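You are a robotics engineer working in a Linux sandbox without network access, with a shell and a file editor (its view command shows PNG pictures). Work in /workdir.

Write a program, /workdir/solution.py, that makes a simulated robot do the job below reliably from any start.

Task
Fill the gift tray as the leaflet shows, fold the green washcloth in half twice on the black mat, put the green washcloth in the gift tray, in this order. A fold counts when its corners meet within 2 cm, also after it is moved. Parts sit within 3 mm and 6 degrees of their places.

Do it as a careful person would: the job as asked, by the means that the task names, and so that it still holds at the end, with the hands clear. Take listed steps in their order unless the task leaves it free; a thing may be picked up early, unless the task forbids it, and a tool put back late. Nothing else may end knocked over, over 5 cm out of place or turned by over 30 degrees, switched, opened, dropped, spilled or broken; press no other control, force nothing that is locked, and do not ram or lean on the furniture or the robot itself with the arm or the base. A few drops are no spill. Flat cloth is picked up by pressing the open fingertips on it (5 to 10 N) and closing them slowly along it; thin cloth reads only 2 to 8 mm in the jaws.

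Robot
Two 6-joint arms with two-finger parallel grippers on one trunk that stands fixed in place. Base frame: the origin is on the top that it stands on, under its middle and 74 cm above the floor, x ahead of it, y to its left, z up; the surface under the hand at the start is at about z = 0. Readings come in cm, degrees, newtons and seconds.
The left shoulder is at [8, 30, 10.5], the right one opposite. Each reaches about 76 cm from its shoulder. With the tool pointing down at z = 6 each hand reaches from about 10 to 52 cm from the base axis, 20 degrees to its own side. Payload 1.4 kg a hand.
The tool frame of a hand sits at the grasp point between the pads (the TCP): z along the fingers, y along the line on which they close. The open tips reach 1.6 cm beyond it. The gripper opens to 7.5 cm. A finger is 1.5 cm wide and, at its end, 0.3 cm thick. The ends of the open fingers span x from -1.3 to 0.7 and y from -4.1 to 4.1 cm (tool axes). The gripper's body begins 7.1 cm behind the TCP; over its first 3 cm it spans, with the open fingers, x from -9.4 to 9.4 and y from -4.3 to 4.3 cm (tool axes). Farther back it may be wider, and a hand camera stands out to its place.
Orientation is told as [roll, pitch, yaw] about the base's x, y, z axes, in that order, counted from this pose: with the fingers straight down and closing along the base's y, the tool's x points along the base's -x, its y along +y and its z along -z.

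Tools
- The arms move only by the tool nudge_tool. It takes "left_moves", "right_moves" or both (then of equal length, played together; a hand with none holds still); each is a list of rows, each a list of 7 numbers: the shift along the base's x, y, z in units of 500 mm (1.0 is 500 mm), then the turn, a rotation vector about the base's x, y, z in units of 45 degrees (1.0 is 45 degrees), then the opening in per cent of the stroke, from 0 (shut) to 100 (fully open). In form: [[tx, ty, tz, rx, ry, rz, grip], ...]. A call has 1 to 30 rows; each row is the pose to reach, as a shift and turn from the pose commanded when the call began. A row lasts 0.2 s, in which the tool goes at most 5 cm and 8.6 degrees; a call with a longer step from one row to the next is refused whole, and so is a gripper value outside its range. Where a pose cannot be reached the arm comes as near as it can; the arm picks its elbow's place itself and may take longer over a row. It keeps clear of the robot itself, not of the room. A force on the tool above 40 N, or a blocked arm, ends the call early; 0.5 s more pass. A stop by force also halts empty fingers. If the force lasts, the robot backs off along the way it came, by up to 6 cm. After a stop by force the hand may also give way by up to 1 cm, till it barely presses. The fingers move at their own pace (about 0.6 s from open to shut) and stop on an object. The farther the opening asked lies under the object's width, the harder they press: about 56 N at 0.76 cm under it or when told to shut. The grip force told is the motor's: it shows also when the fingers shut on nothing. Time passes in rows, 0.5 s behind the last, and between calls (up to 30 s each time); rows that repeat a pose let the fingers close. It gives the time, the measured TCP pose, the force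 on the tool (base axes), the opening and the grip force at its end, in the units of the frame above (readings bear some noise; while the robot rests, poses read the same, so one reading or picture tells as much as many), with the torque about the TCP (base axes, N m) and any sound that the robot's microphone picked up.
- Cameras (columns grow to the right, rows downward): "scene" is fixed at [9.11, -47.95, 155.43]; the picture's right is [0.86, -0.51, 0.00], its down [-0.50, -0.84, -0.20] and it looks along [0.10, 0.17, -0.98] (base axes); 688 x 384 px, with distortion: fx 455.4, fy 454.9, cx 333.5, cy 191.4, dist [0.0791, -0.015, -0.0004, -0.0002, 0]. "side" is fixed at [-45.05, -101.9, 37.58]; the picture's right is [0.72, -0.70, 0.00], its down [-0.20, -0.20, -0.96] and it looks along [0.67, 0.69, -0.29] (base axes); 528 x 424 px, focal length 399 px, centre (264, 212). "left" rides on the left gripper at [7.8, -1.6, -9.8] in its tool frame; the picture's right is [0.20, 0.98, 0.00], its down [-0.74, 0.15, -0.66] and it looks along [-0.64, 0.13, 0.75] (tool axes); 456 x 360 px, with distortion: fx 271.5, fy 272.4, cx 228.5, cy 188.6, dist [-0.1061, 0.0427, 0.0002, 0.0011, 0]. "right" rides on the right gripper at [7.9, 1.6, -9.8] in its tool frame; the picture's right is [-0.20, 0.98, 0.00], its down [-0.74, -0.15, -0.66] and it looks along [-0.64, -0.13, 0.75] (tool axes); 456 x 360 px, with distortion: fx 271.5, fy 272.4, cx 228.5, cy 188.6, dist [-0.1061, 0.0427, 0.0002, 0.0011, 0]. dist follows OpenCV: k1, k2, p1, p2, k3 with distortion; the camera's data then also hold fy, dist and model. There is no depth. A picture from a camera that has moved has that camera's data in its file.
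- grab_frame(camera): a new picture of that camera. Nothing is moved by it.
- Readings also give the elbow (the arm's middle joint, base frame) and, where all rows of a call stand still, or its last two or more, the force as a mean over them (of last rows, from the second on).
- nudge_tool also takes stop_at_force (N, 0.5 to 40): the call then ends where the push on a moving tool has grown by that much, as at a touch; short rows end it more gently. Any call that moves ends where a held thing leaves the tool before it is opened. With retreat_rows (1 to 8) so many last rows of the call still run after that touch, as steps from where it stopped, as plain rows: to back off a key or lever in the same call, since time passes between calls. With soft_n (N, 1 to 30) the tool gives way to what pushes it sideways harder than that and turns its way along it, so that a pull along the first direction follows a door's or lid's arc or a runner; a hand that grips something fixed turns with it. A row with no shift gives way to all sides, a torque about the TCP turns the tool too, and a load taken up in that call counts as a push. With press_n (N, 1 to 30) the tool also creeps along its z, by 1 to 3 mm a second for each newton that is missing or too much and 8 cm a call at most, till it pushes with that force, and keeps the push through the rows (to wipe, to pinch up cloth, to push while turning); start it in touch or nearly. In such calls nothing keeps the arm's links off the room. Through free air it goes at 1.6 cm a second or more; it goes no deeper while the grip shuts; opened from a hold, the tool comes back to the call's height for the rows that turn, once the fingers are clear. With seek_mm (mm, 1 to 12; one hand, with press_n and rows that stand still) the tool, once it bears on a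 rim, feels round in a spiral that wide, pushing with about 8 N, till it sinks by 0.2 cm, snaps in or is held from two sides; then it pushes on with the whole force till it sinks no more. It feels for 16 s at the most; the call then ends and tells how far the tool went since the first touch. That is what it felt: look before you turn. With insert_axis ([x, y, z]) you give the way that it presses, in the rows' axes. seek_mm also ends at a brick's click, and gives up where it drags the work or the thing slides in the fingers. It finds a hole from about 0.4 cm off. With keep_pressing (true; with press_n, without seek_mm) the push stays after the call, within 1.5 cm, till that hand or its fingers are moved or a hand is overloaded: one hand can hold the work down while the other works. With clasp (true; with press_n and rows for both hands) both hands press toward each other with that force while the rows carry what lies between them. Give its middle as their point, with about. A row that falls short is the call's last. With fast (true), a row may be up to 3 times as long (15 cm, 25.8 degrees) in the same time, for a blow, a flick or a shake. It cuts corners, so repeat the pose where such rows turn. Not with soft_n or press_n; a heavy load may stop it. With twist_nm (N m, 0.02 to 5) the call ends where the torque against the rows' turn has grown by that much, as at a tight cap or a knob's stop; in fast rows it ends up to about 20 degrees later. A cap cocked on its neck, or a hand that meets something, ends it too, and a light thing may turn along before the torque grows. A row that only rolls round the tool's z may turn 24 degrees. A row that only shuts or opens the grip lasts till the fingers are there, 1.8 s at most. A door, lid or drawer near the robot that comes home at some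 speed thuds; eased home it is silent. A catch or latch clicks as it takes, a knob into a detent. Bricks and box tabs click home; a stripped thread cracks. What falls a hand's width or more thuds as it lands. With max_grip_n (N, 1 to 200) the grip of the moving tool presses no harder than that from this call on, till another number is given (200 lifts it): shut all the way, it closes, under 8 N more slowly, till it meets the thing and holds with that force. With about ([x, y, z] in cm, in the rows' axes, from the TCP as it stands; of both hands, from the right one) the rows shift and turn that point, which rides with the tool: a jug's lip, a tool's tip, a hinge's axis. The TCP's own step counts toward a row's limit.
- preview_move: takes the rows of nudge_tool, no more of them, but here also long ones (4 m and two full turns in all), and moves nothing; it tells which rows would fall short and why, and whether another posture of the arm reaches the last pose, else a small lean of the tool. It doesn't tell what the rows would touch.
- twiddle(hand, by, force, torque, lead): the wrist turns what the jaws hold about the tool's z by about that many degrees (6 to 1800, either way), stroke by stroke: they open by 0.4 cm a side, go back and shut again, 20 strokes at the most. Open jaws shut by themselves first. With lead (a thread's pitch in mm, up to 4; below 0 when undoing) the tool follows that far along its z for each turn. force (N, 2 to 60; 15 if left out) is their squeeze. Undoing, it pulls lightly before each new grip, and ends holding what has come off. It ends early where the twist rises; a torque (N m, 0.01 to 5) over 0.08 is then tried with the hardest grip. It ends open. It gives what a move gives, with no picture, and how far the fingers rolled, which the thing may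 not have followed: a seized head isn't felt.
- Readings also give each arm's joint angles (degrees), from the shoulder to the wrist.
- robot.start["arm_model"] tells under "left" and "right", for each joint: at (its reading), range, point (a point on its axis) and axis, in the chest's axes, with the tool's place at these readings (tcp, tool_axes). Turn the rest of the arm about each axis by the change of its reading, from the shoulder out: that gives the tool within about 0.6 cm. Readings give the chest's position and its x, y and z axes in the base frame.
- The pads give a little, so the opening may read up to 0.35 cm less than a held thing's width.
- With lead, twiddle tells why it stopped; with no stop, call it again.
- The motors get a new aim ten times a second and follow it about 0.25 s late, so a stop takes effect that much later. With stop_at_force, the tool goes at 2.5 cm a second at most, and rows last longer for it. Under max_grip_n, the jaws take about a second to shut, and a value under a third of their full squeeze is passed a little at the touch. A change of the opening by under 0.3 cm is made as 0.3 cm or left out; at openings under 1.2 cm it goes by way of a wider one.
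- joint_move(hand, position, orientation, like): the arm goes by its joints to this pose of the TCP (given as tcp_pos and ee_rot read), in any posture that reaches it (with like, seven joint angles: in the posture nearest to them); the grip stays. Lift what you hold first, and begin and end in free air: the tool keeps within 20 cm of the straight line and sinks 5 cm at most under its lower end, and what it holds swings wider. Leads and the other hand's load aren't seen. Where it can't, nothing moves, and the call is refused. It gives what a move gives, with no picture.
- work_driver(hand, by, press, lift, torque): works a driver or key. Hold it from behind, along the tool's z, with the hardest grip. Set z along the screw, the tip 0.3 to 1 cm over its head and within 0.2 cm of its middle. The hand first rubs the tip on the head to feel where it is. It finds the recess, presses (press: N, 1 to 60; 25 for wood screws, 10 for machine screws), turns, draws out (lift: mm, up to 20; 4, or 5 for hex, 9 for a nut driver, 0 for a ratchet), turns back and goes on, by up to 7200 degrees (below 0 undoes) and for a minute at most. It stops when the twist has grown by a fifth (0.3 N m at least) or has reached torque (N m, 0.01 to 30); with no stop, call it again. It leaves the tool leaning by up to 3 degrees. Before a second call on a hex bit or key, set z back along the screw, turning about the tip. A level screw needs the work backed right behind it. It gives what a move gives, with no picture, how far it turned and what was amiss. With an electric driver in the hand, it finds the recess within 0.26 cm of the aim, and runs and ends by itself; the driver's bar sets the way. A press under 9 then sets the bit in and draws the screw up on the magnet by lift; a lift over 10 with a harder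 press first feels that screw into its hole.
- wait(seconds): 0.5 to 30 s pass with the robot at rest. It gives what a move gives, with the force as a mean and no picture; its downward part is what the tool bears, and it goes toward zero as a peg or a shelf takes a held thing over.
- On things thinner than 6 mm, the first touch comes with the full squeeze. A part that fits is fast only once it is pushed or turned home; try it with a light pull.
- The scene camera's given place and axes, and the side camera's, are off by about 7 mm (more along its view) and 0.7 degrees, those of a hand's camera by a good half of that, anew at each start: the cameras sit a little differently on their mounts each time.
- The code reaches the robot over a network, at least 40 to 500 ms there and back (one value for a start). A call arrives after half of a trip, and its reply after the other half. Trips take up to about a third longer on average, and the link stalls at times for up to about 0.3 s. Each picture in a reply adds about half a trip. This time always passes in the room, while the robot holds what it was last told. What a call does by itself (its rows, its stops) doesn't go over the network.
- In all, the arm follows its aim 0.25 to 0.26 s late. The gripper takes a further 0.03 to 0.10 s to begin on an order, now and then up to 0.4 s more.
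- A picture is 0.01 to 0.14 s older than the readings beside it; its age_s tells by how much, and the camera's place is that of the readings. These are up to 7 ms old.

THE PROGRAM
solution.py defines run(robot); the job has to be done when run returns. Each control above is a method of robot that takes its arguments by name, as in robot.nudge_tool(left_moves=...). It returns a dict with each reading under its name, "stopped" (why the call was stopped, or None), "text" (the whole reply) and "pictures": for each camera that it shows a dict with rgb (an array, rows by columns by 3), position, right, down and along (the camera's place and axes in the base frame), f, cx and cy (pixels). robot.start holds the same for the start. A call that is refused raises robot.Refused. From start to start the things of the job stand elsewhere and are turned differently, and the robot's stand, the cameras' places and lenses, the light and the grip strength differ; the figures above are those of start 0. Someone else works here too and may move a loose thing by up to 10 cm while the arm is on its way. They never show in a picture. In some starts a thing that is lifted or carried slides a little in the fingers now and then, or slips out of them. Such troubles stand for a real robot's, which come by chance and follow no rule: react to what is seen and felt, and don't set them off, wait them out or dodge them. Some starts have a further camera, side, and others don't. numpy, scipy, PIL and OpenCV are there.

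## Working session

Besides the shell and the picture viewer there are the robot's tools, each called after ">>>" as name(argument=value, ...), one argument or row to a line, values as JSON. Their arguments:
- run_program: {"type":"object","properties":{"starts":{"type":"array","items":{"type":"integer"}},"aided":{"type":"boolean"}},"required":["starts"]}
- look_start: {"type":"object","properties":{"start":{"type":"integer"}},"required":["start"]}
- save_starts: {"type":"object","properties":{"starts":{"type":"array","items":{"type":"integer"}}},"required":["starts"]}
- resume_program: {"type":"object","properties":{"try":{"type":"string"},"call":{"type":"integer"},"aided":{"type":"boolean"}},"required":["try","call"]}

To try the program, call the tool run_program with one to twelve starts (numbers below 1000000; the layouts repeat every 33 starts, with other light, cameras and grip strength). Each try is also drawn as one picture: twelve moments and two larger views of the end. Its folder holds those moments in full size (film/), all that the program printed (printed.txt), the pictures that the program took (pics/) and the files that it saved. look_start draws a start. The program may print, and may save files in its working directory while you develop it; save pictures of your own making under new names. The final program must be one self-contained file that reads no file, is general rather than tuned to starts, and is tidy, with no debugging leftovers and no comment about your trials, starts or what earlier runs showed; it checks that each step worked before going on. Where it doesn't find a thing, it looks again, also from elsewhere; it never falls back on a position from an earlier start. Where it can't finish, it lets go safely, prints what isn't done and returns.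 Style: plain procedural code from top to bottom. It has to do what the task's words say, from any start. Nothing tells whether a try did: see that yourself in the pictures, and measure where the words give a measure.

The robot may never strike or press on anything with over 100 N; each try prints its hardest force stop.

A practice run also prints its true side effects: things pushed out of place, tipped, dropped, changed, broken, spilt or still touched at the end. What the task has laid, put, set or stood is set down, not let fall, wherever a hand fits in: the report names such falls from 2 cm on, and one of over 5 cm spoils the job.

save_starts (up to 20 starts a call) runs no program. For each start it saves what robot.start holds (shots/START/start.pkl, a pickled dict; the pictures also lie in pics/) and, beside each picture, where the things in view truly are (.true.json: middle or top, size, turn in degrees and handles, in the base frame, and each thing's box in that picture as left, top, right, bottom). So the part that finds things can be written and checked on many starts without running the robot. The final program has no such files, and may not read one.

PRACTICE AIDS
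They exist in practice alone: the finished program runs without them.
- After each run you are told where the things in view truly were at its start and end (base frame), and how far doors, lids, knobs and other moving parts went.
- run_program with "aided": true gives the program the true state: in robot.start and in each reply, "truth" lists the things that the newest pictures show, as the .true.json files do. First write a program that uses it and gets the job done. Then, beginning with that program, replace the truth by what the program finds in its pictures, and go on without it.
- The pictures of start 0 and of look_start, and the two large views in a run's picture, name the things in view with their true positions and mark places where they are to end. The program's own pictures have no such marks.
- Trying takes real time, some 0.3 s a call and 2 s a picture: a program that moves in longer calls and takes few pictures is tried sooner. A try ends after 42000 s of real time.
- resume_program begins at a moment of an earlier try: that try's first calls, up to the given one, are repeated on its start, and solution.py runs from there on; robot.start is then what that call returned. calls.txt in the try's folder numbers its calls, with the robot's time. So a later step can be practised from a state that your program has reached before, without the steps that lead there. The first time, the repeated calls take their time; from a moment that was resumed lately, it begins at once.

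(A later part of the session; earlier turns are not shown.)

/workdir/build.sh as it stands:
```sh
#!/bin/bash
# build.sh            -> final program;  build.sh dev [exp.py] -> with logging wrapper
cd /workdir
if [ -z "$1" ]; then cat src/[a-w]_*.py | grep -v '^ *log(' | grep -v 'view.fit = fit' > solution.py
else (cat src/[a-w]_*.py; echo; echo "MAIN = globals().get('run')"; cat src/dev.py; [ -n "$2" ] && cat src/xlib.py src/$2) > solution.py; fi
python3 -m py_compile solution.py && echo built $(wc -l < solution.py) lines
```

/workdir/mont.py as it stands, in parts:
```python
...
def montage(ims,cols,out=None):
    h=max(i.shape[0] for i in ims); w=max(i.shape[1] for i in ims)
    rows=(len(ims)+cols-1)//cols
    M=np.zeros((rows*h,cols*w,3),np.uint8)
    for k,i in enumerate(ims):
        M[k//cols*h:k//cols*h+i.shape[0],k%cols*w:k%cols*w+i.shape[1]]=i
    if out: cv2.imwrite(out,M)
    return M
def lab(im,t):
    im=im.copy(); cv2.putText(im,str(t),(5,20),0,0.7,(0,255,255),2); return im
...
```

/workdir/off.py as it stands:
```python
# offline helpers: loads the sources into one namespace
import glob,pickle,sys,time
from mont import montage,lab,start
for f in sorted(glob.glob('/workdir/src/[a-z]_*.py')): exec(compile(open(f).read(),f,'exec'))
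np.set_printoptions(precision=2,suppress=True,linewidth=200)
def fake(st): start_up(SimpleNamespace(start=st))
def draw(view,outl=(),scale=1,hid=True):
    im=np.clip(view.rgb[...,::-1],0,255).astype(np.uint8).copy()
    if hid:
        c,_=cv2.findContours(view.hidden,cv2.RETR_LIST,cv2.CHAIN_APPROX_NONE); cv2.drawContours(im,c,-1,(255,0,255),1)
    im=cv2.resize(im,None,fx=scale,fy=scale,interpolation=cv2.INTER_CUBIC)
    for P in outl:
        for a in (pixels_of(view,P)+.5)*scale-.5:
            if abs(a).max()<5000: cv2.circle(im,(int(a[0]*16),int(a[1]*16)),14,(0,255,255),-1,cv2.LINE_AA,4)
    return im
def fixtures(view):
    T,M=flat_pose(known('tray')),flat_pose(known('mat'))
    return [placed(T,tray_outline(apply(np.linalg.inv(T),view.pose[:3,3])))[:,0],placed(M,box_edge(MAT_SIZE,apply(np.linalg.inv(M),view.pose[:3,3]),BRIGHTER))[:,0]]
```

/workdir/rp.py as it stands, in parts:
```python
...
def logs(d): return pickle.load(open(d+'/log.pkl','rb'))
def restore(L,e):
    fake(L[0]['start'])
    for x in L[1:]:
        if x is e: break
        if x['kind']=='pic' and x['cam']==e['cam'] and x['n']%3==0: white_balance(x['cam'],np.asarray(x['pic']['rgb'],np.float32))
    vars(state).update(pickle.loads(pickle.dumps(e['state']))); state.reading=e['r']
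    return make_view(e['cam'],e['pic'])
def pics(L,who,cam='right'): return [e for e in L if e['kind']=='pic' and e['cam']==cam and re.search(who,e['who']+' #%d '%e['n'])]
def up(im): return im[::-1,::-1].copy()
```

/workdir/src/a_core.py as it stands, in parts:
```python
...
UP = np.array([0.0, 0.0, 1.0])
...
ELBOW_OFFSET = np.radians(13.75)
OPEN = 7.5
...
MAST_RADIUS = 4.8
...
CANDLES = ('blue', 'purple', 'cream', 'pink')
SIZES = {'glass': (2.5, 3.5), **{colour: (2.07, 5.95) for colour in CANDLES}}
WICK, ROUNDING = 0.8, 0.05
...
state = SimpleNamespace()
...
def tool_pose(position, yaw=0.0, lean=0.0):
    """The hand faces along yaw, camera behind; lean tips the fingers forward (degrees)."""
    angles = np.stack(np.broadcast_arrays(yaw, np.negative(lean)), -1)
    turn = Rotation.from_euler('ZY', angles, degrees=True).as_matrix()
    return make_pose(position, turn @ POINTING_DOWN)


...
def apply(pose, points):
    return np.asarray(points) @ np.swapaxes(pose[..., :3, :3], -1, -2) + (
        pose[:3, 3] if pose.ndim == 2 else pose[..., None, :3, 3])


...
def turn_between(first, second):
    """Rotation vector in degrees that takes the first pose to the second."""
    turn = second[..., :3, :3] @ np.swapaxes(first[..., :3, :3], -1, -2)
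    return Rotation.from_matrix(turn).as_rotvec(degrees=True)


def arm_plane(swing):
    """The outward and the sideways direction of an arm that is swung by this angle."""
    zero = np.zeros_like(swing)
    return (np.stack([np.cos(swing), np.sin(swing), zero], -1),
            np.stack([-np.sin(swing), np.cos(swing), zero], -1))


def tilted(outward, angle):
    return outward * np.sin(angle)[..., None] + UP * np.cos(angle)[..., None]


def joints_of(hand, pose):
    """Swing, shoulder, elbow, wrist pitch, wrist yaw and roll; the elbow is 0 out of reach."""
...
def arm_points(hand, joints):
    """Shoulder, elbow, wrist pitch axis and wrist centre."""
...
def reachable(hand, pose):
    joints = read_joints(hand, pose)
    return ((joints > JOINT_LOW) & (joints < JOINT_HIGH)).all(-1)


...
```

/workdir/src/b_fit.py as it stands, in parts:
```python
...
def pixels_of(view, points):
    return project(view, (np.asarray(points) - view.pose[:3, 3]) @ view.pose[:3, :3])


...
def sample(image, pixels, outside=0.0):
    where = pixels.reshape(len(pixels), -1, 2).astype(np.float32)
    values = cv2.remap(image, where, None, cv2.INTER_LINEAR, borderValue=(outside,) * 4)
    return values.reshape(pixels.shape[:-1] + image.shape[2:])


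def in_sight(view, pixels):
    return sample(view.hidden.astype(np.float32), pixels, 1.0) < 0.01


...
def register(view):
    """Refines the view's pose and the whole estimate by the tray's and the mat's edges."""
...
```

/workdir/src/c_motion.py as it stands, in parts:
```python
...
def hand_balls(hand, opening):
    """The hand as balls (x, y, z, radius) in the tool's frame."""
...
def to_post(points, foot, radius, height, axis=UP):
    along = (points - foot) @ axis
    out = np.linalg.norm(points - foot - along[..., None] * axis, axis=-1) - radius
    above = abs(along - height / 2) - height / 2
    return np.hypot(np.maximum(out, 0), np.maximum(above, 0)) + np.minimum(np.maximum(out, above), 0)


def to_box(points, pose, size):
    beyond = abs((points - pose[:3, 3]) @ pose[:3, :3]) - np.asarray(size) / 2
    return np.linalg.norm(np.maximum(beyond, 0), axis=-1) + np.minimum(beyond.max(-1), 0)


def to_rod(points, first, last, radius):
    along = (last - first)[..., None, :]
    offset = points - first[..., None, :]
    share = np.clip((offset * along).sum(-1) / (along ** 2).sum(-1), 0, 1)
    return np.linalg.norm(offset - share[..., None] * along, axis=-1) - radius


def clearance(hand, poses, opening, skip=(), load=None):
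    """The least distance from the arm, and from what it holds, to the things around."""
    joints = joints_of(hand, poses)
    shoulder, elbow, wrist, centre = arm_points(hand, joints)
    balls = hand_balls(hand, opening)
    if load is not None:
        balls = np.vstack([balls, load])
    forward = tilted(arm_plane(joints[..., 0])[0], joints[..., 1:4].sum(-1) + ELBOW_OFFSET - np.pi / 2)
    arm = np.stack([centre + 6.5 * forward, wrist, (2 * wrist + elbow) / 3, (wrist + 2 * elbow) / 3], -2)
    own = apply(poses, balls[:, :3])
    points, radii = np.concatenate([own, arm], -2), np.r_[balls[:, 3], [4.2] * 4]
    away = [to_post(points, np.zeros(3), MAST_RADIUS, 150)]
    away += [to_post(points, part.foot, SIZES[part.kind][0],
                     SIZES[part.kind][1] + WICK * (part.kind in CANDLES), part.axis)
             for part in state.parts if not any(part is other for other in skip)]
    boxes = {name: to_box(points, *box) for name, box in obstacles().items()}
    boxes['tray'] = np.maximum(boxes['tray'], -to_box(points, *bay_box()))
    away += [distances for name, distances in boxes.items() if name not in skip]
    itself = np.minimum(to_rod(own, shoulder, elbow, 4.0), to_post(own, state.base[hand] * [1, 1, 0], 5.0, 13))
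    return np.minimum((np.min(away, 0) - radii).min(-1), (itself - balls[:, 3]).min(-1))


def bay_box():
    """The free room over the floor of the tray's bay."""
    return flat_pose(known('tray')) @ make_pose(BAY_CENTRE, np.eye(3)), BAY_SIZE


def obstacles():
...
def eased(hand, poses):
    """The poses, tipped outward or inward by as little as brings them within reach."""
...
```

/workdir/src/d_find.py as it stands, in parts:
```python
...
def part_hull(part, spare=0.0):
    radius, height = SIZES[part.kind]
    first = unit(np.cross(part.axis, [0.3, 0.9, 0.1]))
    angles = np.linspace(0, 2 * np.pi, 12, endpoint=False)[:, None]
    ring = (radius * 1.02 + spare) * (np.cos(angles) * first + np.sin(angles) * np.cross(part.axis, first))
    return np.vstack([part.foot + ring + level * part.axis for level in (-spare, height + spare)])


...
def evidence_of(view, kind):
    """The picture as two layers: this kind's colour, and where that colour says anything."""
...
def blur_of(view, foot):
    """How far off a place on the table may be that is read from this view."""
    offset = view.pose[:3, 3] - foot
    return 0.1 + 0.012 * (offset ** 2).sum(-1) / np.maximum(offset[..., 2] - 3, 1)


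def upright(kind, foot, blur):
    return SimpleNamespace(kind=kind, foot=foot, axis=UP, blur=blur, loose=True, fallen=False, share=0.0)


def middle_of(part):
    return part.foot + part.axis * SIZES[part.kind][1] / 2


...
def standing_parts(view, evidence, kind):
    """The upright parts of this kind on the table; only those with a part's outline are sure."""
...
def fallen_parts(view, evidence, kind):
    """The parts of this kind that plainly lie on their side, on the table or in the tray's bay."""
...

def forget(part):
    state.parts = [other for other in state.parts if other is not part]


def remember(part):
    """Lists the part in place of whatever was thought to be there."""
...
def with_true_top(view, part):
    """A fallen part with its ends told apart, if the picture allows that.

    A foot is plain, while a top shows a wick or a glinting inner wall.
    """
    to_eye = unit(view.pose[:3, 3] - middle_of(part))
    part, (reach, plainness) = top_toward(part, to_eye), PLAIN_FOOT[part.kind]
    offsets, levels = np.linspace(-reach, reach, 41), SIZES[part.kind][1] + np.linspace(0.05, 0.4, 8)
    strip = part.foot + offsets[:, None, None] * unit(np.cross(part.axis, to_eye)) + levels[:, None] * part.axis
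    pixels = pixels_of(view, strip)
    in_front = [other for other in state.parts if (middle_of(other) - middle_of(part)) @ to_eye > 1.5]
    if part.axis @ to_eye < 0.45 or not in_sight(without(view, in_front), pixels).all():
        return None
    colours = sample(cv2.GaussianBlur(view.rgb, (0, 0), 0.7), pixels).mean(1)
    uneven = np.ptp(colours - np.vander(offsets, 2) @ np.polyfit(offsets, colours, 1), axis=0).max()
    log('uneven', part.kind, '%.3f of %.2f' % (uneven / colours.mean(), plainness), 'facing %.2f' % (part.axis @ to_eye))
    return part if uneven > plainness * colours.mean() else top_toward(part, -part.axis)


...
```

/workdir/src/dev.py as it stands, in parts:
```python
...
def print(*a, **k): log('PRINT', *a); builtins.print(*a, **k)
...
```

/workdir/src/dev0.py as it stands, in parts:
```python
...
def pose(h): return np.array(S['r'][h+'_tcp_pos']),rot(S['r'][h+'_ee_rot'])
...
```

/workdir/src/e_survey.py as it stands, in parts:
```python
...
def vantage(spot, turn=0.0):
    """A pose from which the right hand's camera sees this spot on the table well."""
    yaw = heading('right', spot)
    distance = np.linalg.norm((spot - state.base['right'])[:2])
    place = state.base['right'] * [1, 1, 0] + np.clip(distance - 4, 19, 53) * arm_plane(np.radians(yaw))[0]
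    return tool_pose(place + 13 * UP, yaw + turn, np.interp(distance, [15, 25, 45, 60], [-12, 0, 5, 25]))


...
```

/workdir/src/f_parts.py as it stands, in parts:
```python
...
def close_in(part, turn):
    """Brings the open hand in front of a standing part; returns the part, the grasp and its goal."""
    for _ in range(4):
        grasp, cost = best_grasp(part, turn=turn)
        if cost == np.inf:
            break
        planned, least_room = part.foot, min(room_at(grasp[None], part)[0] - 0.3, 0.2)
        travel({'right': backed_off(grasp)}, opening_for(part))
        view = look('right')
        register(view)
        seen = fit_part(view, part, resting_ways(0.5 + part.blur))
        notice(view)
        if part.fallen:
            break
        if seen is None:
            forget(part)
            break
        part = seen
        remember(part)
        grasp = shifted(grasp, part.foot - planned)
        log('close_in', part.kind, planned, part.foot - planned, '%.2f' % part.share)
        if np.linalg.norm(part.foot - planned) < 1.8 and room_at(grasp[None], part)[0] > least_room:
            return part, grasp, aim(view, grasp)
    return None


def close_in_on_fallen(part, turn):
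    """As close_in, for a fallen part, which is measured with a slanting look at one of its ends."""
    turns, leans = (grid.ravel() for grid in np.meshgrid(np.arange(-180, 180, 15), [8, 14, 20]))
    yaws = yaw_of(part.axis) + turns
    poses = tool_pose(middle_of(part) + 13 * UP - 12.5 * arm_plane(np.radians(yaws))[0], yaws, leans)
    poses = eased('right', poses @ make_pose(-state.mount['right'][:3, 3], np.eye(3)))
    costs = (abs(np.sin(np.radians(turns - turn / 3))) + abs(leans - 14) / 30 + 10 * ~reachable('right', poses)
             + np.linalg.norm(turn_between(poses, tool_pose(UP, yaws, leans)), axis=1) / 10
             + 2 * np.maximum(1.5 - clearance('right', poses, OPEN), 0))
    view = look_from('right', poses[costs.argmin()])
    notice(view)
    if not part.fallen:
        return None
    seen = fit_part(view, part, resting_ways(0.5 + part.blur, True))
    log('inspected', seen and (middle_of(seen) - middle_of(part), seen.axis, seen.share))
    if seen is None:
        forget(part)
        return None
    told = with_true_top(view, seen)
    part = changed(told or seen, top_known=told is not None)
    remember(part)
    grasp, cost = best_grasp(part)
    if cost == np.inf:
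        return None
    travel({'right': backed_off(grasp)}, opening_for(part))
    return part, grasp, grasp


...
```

```bash
cd /workdir && cat rp.py; tail -n 22 runs/017_start47/out.txt | cut -c1-200; echo; tail -n 16 runs/017_start57/out.txt | cut -c1-220
```

```text
from off import *
import re
def logs(d): return pickle.load(open(d+'/log.pkl','rb'))
def restore(L,e):
    fake(L[0]['start'])
    for x in L[1:]:
        if x is e: break
        if x['kind']=='pic' and x['cam']==e['cam'] and x['n']%3==0: white_balance(x['cam'],np.asarray(x['pic']['rgb'],np.float32))
    vars(state).update(pickle.loads(pickle.dumps(e['state']))); state.reading=e['r']
    return make_view(e['cam'],e['pic'])
def pics(L,who,cam='right'): return [e for e in L if e['kind']=='pic' and e['cam']==cam and re.search(who,e['who']+' #%d '%e['n'])]
def up(im): return im[::-1,::-1].copy()
#132 t=300.0 3r 5s  | r [7.15, -67.44, 5.0] [2.9, 29.2, -162.9] F[3.8, 8.8, -1.1] g4.86  
#133 t=303.2 12r 12s {'press_n': 5, 'insert_axis': [0, 0, -1]} | r [7.44, -67.43, 3.33] [3.4, 30.4, -163.0] F[-0.4, -0.2, 3.8] g4.86  
laid aside 0.3473267163267115
#134 t=304.5 2r 4s  | r [7.28, -67.49, 2.51] [3.3, 30.1, -163.1] F[-1.4, -1.9, 0.3] g6.46  
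#135 t=305.9 3r 3s  | r [5.01, -67.95, 6.18] [3.3, 30.0, -163.3] F[1.1, 4.5, -0.1] g6.46  
#136 t=310.2 17r 9s  | r [6.98, -64.03, 13.19] [-2.8, -5.9, -84.8] F[0.6, -6.3, 2.5] g7.45  
#137 pic right look_from<search<MAIN
FALLEN [] 4
RESULT glass 1 [([8.8, -67.0, 1.8], 0), ([20.9, -61.3, 1.8], 0), ([22.1, -52.6, 1.8], 0), ([30.7, -54.0, 1.8], 0)]
#138 t=314.9 14r 12s  | r [38.06, -60.1, 9.52] [-4.0, -47.7, -49.0] F[0.9, -0.7, 1.2] g5.55  
#139 pic right close_in<take<topple
Traceback (most recent call last):
  File "solution.py", line 2010, in run
    try: MAIN(Spy(robot))
         ~~~~^^^^^^^^^^^^
  File "solution.py", line 2079, in MAIN
    part = topple(kind)
  File "solution.py", line 2059, in topple
    held = take(parts[0], 0) if best_grasp(parts[0])[1] < 5 else None
                                           ~~~~~^^^
IndexError: list index out of range


#34 t=64.5 3r 4s  | r [16.34, -25.45, 5.08] [-1.9, 29.8, -49.1] F[0.4, -0.7, 0.6] g4.9  
#35 t=67.6 12r 11s {'press_n': 5, 'insert_axis': [0, 0, -1]} | r [16.12, -25.08, 3.38] [-2.0, 31.5, -49.5] F[1.4, -1.0, 4.1] g4.9  
#36 t=69.1 2r 5s  | r [16.07, -25.09, 3.44] [-2.1, 31.8, -49.7] F[-0.7, 0.6, 0.9] g6.52  
#37 t=70.4 3r 3s  | r [17.67, -26.82, 6.5] [-1.8, 30.8, -49.0] F[0.4, 2.4, -3.6] g6.52  
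TOPPLED glass (array([ 15.13, -24.73,   2.5 ]), array([ 0.68, -0.73,  0.  ]))
#38 t=74.3 16r 8s  | r [22.6, -20.72, 13.19] [1.5, 9.1, 28.5] F[-1.5, -1.7, -0.6] g7.49  
#39 t=75.4 2r 3s  | r [22.71, -20.76, 13.24] [0.9, 9.4, 29.2] F[0.4, -0.3, -1.9] g7.49  
#40 pic right look_from<search<MAIN
#41 t=79.3 9r 8s  | r [26.57, -2.24, 13.42] [1.3, -2.4, 53.1] F[-1.5, -2.5, -1.8] g7.49  
#42 pic right look_from<search<MAIN
#43 t=82.6 9r 7s  | r [23.6, -22.68, 13.13] [0.7, 9.4, 22.2] F[-2.4, -0.2, -0.9] g7.49  
#44 pic right look_from<search<MAIN
FALLEN [] 4
RESULT glass 0 [([41.0, -30.2, 1.8], 0), ([58.9, -28.3, 1.8], 0), ([15.8, -25.4, 2.5], 90), ([41.8, -22.2, 1.8], 0)]
#45 t=85.3 2r 5s  | l [39.73, 29.63, 10.99] [-0.3, 1.4, 0.0] F[0.0, 0.7, -0.2] g7.49  
#46 t=88.0 10r 6s  | r [39.79, -29.54, 11.76] [0.7, 3.7, -1.1] F[-2.7, -1.3, -1.9] g7.49  
```

```bash
cd /workdir && cat > t54.py <<'E'
from rp import *
import off
off.log=print
L=logs('runs/017_start57'); ims=[]
for e in pics(L,'#(40|42|44) '):
    v=restore(L,e); register(v); ev=evidence_of(v,'glass')
    print(e['n'],[(p.kind,p.foot,round(p.blur,2),p.fallen) for p in state.parts if p.kind=='glass'])
    st=standing_parts(v,ev,'glass'); print(' standing',[(p.foot,round(p.blur,2),round(p.share,2)) for p in st])
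    fl=fallen_parts(v,ev,'glass'); print(' fallen',[(middle_of(p),p.axis,round(p.blur,2),round(p.share,2)) for p in fl])
    print(' blur',blur_of(v,np.array([15.8,-25.4,0])))
    ims.append(lab(up(draw(v)),str(e['n'])))
L=logs('runs/017_start51')
for e in pics(L,'close_in_on_fallen')[2:3]:
    v=restore(L,e); ims.append(lab(up(draw(v)),str(e['n'])+e['tag']))
cv2.imwrite('v/a.png',montage(ims,2))
E
cat mont.py; python3 t54.py
```

```text
import cv2,numpy as np,pickle
def montage(ims,cols,out=None):
    h=max(i.shape[0] for i in ims); w=max(i.shape[1] for i in ims)
    rows=(len(ims)+cols-1)//cols
    M=np.zeros((rows*h,cols*w,3),np.uint8)
    for k,i in enumerate(ims):
        M[k//cols*h:k//cols*h+i.shape[0],k%cols*w:k%cols*w+i.shape[1]]=i
    if out: cv2.imwrite(out,M)
    return M
def lab(im,t):
    im=im.copy(); cv2.putText(im,str(t),(5,20),0,0.7,(0,255,255),2); return im
def start(s): return pickle.load(open(f'/workdir/shots/{s}/start.pkl','rb'))
40 [('glass', array([ 59.  , -28.62,   0.  ]), np.float64(1.06), False), ('glass', array([ 41.25, -30.25,   0.  ]), np.float64(0.56), False), ('glass', array([ 42.17, -22.42,   0.  ]), np.float64(0.56), False), ('glass', array([  2.  , -55.62,   0.  ]), 1.2, False)]
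 standing [(array([ 15.9 , -25.45,   0.  ]), 1.2, 0.0)]
 fallen []
 blur 0.43029183548621697
42 [('glass', array([ 59.  , -28.62,   0.  ]), np.float64(1.06), False), ('glass', array([ 41.25, -30.25,   0.  ]), np.float64(0.56), False), ('glass', array([ 42.17, -22.42,   0.  ]), np.float64(0.56), False), ('glass', array([  2.  , -55.62,   0.  ]), 1.2, False), ('glass', array([ 15.9 , -25.45,   0.  ]), 1.2, False)]
 standing []
 fallen []
 blur 0.6069198418849193
44 [('glass', array([ 59.  , -28.62,   0.  ]), np.float64(1.06), False), ('glass', array([ 41.25, -30.25,   0.  ]), np.float64(0.56), False), ('glass', array([ 42.17, -22.42,   0.  ]), np.float64(0.56), False), ('glass', array([  2.  , -55.62,   0.  ]), 1.2, False), ('glass', array([ 15.9 , -25.45,   0.  ]), 1.2, False)]
 standing [(array([ 41.95, -22.4 ,   0.  ]), np.float64(0.8), np.float64(0.73)), (array([ 16.  , -25.62,   0.  ]), np.float64(0.5), np.float64(0.83))]
 fallen []
 blur 0.4266987045708964
```

View /workdir/v/a.png

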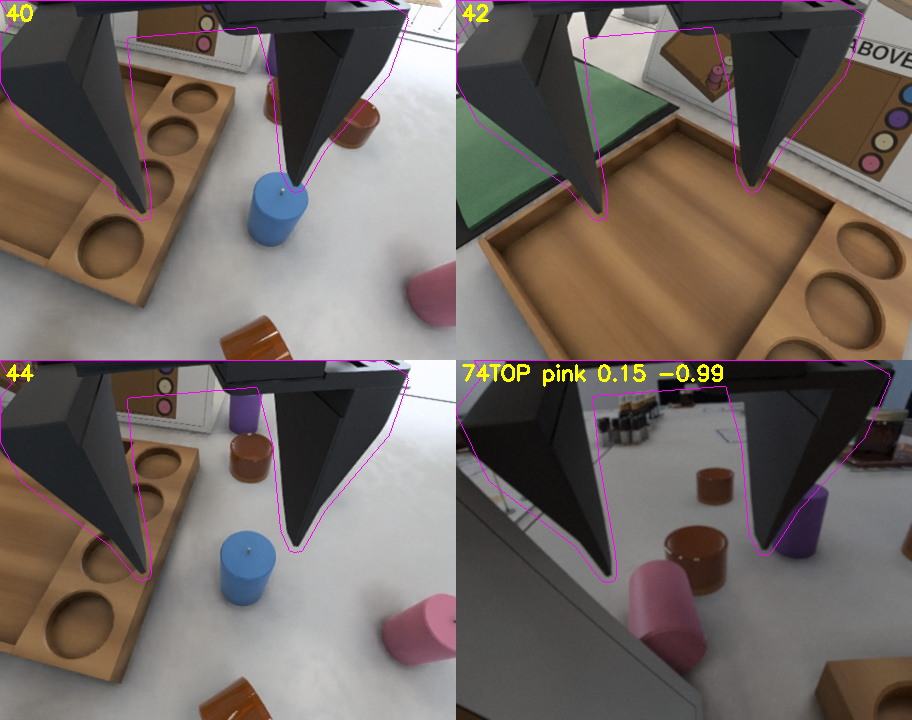

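```bash
cd /workdir && python3 - <<'E'
p='src/c_motion.py'; s=open(p).read()
a=s.index('def clearance('); b=s.index('def bay_box')
s=s[:a]+'''def to_things(points, skip=()):
    """The distance from these points to the nearest thing around, other than those skipped."""
    away = [to_post(points, np.zeros(3), MAST_RADIUS, 150)]
    away += [to_post(points, part.foot, SIZES[part.kind][0],
                     SIZES[part.kind][1] + WICK * (part.kind in CANDLES), part.axis)
             for part in state.parts if not any(part is other for other in skip)]
    boxes = {name: to_box(points, *box) for name, box in obstacles().items()}
    boxes['tray'] = np.maximum(boxes['tray'], -to_box(points, *bay_box()))
    return np.min(away + [distances for name, distances in boxes.items() if name not in skip], 0)


def clearance(hand, poses, opening, skip=(), load=None):
    """The least distance from the arm, and from what it holds, to the things around."""
    joints = joints_of(hand, poses)
    shoulder, elbow, wrist, centre = arm_points(hand, joints)
    balls = hand_balls(hand, opening)
    if load is not None:
        balls = np.vstack([balls, load])
    forward = tilted(arm_plane(joints[..., 0])[0], joints[..., 1:4].sum(-1) + ELBOW_OFFSET - np.pi / 2)
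    arm = np.stack([centre + 6.5 * forward, wrist, (2 * wrist + elbow) / 3, (wrist + 2 * elbow) / 3], -2)
    own = apply(poses, balls[:, :3])
    around = to_things(np.concatenate([own, arm], -2), skip) - np.r_[balls[:, 3], [4.2] * 4]
    itself = np.minimum(to_rod(own, shoulder, elbow, 4.0), to_post(own, state.base[hand] * [1, 1, 0], 5.0, 13))
    return np.minimum(around.min(-1), (itself - balls[:, 3]).min(-1))


'''+s[b:]
open(p,'w').write(s)

p='src/d_find.py'; s=open(p).read()
old=s[s.index("    in_front = [other for other"):s.index("        return None\n    colours = sample(cv2")]
s=s.replace(old,"""    sight = np.linspace(view.pose[:3, 3], strip[::10, 0], 40)
    if part.axis @ to_eye < 0.45 or not in_sight(view, pixels).all() or to_things(sight).min() < 0.3:
""")
open(p,'w').write(s)

p='src/f_parts.py'; s=open(p).read()
s=s.replace("""    costs = (abs(np.sin(np.radians(turns - turn / 3))) + abs(leans - 14) / 30 + 10 * ~reachable('right', poses)
             + np.linalg.norm(turn_between(poses, tool_pose(UP, yaws, leans)), axis=1) / 10
             + 2 * np.maximum(1.5 - clearance('right', poses, OPEN), 0))
""","""    sight = np.linspace((poses @ state.mount['right'])[:, :3, 3], middle_of(part), 15)
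    costs = (abs(np.sin(np.radians(turns - turn / 3))) + abs(leans - 14) / 30 + 10 * ~reachable('right', poses)
             + np.linalg.norm(turn_between(poses, tool_pose(UP, yaws, leans)), axis=1) / 10
             + 2 * np.maximum(1.5 - clearance('right', poses, OPEN), 0)
             + np.maximum(3 - to_things(sight, [part]).min(0), 0))
""")
s=s.replace("""    if seen is None:
        forget(part)
        return None
    told = with_true_top(view, seen)
""","""    forget(part)
    if seen is None:
        return None
    told = with_true_top(view, seen)
""")
open(p,'w').write(s)

p='src/e_survey.py'; s=open(p).read()
s=s.replace('''    """A pose from which the right hand's camera sees this spot on the table well."""
''','''    """A pose from which the right hand's camera sees this spot well; a near one, from the side."""
''')
s=s.replace('''    return tool_pose(place + 13 * UP, yaw + turn, np.interp(distance, [15, 25, 45, 60], [-12, 0, 5, 25]))
''','''    return tool_pose(place + 13 * UP, yaw + turn + np.interp(distance, [13, 16], [70, 0]),
                     np.interp(distance, [15, 25, 45, 60], [-12, 0, 5, 25]))
''')
open(p,'w').write(s)
E
cat > t55.py <<'E'
from rp import *
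L=logs('runs/017_start57'); e=pics(L,'#44 ')[0]; v=restore(L,e)
for r in (9,11,13,14.5,16,17):
  for ang in (-100,-40,25):
    spot=state.base['right']*[1,1,0]+r*arm_plane(np.radians(ang))[0]
    P=eased('right',[vantage(spot,t) for t in (0,25,-25)]); v.pose=P[0]@state.mount['right']
    part=upright('glass',spot,0); px=pixels_of(v,part_hull(part,.5))
    print(r,ang,reachable('right',P),clearance('right',P,OPEN),'eased',np.linalg.norm(turn_between(P[0],vantage(spot))).round(),'px',pixels_of(v,spot+2*UP),'sight',in_sight(v,px[None]).mean().round(2), blur_of(v,spot).round(2))
E
python3 t55.py
```

```text
9 -100 [ True  True  True] [7.87 7.82 6.8 ] eased 0.0 px [348.54  52.32] sight 1.0 0.47
9 -40 [ True  True  True] [5.53 4.84 5.27] eased 0.0 px [348.54  52.32] sight 1.0 0.47
9 25 [ True  True  True] [4.61 4.95 4.64] eased 0.0 px [348.54  52.32] sight 1.0 0.47
11 -100 [ True  True  True] [7.87 7.82 6.8 ] eased 0.0 px [323.86  66.41] sight 1.0 0.46
11 -40 [ True  True  True] [5.53 4.84 5.27] eased 0.0 px [323.86  66.41] sight 1.0 0.46
11 25 [ True  True  True] [4.61 4.95 4.64] eased 0.0 px [323.86  66.41] sight 1.0 0.46
13 -100 [ True  True  True] [7.87 7.82 6.8 ] eased 0.0 px [300.05  80.06] sight 1.0 0.45
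13 -40 [ True  True  True] [5.53 4.84 5.27] eased 0.0 px [300.05  80.06] sight 1.0 0.45
13 25 [ True  True  True] [4.61 4.95 4.64] eased 0.0 px [300.05  80.06] sight 1.0 0.45
14.5 -100 [ True  True  True] [5.81 8.   4.77] eased 3.0 px [260.21  58.15] sight 1.0 0.43
14.5 -40 [ True  True  True] [4.97 5.83 4.58] eased 3.0 px [260.21  58.15] sight 1.0 0.43
14.5 25 [ True  True  True] [4.66 4.56 4.61] eased 3.0 px [260.21  58.15] sight 1.0 0.43
16 -100 [ True  True  True] [5.02 5.14 7.14] eased 3.0 px [224.29  71.37] sight 1.0 0.44
16 -40 [ True  True  True] [4.58 4.75 4.62] eased 3.0 px [224.29  71.37] sight 1.0 0.44
16 25 [ True  True  True] [4.58 4.62 4.74] eased 3.0 px [224.29  71.37] sight 1.0 0.44
17 -100 [ True  True  True] [5.02 5.15 7.17] eased 2.0 px [226.85  84.  ] sight 1.0 0.44
17 -40 [ True  True  True] [4.58 4.79 4.6 ] eased 2.0 px [226.85  84.  ] sight 1.0 0.44
17 25 [ True  True  True] [4.58 4.6  4.76] eased 2.0 px [226.85  84.  ] sight 1.0 0.44
```

```bash
cd /workdir && ./build.sh dev x9.py && cat sm.py
```

```text
built 2044 lines
# sm.py RUN [c|p]: summary of cloth / parts
import sys,re,glob,numpy as np
np.set_printoptions(precision=1,suppress=True,linewidth=200)
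f=lambda a:' '.join('%.1f'%x for x in np.ravel(a))
for d in sorted(glob.glob('runs/%s_*'%sys.argv[1]),key=lambda d:int(d.split('start')[1].split('_')[0])):
    o=[]; nb=0
    for l in open(d+'/out.txt'):
        if 'c' in sys.argv[2]:
            if l.startswith('VARIANT'): o.append(l[8:].strip())
            if l.startswith('pinched'): o.append('g'+'/'.join(re.findall(r'\]\), ([\d.]+)\)',l)))
            if l.startswith('SEEN') and l[5] in'24' and 'TRUE' in l:
                c=np.array(eval(l.split('TRUE')[1].split('f1')[0]))
                if l[5]=='2': o.append('F1(%s|%s)'%(f((c[3]-c[0])[:2]),f((c[2]-c[1])[:2])))
                else: o.append('[%s|%s|%s]=%s'%(*[f((c[k]-c[1])[:2]) for k in(0,2,3)],l.split('all')[1].strip()))
            if l.startswith('WIPE'): o.append('\n      '+l.strip())
        if 'p' in sys.argv[2]:
            if l.startswith('took'): o.append(l.split()[1][:2]+('' if 'True' in l else '-'))
            if l.startswith('bring'): nb+=1
            if l.startswith('lowered'): o.append('%d:%s'%(nb,l.split()[-1])); nb=0
            if l.startswith('sought'): o.append('S'+l.split()[-1])
        if l.startswith('PRINT') or 'Error' in l: o.append(l.strip())
        if 'force on the tool passed' in l or 'blocked' in l: o.append('STOP'+l.split()[0])
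    print(d.split('start')[1],*o)
```

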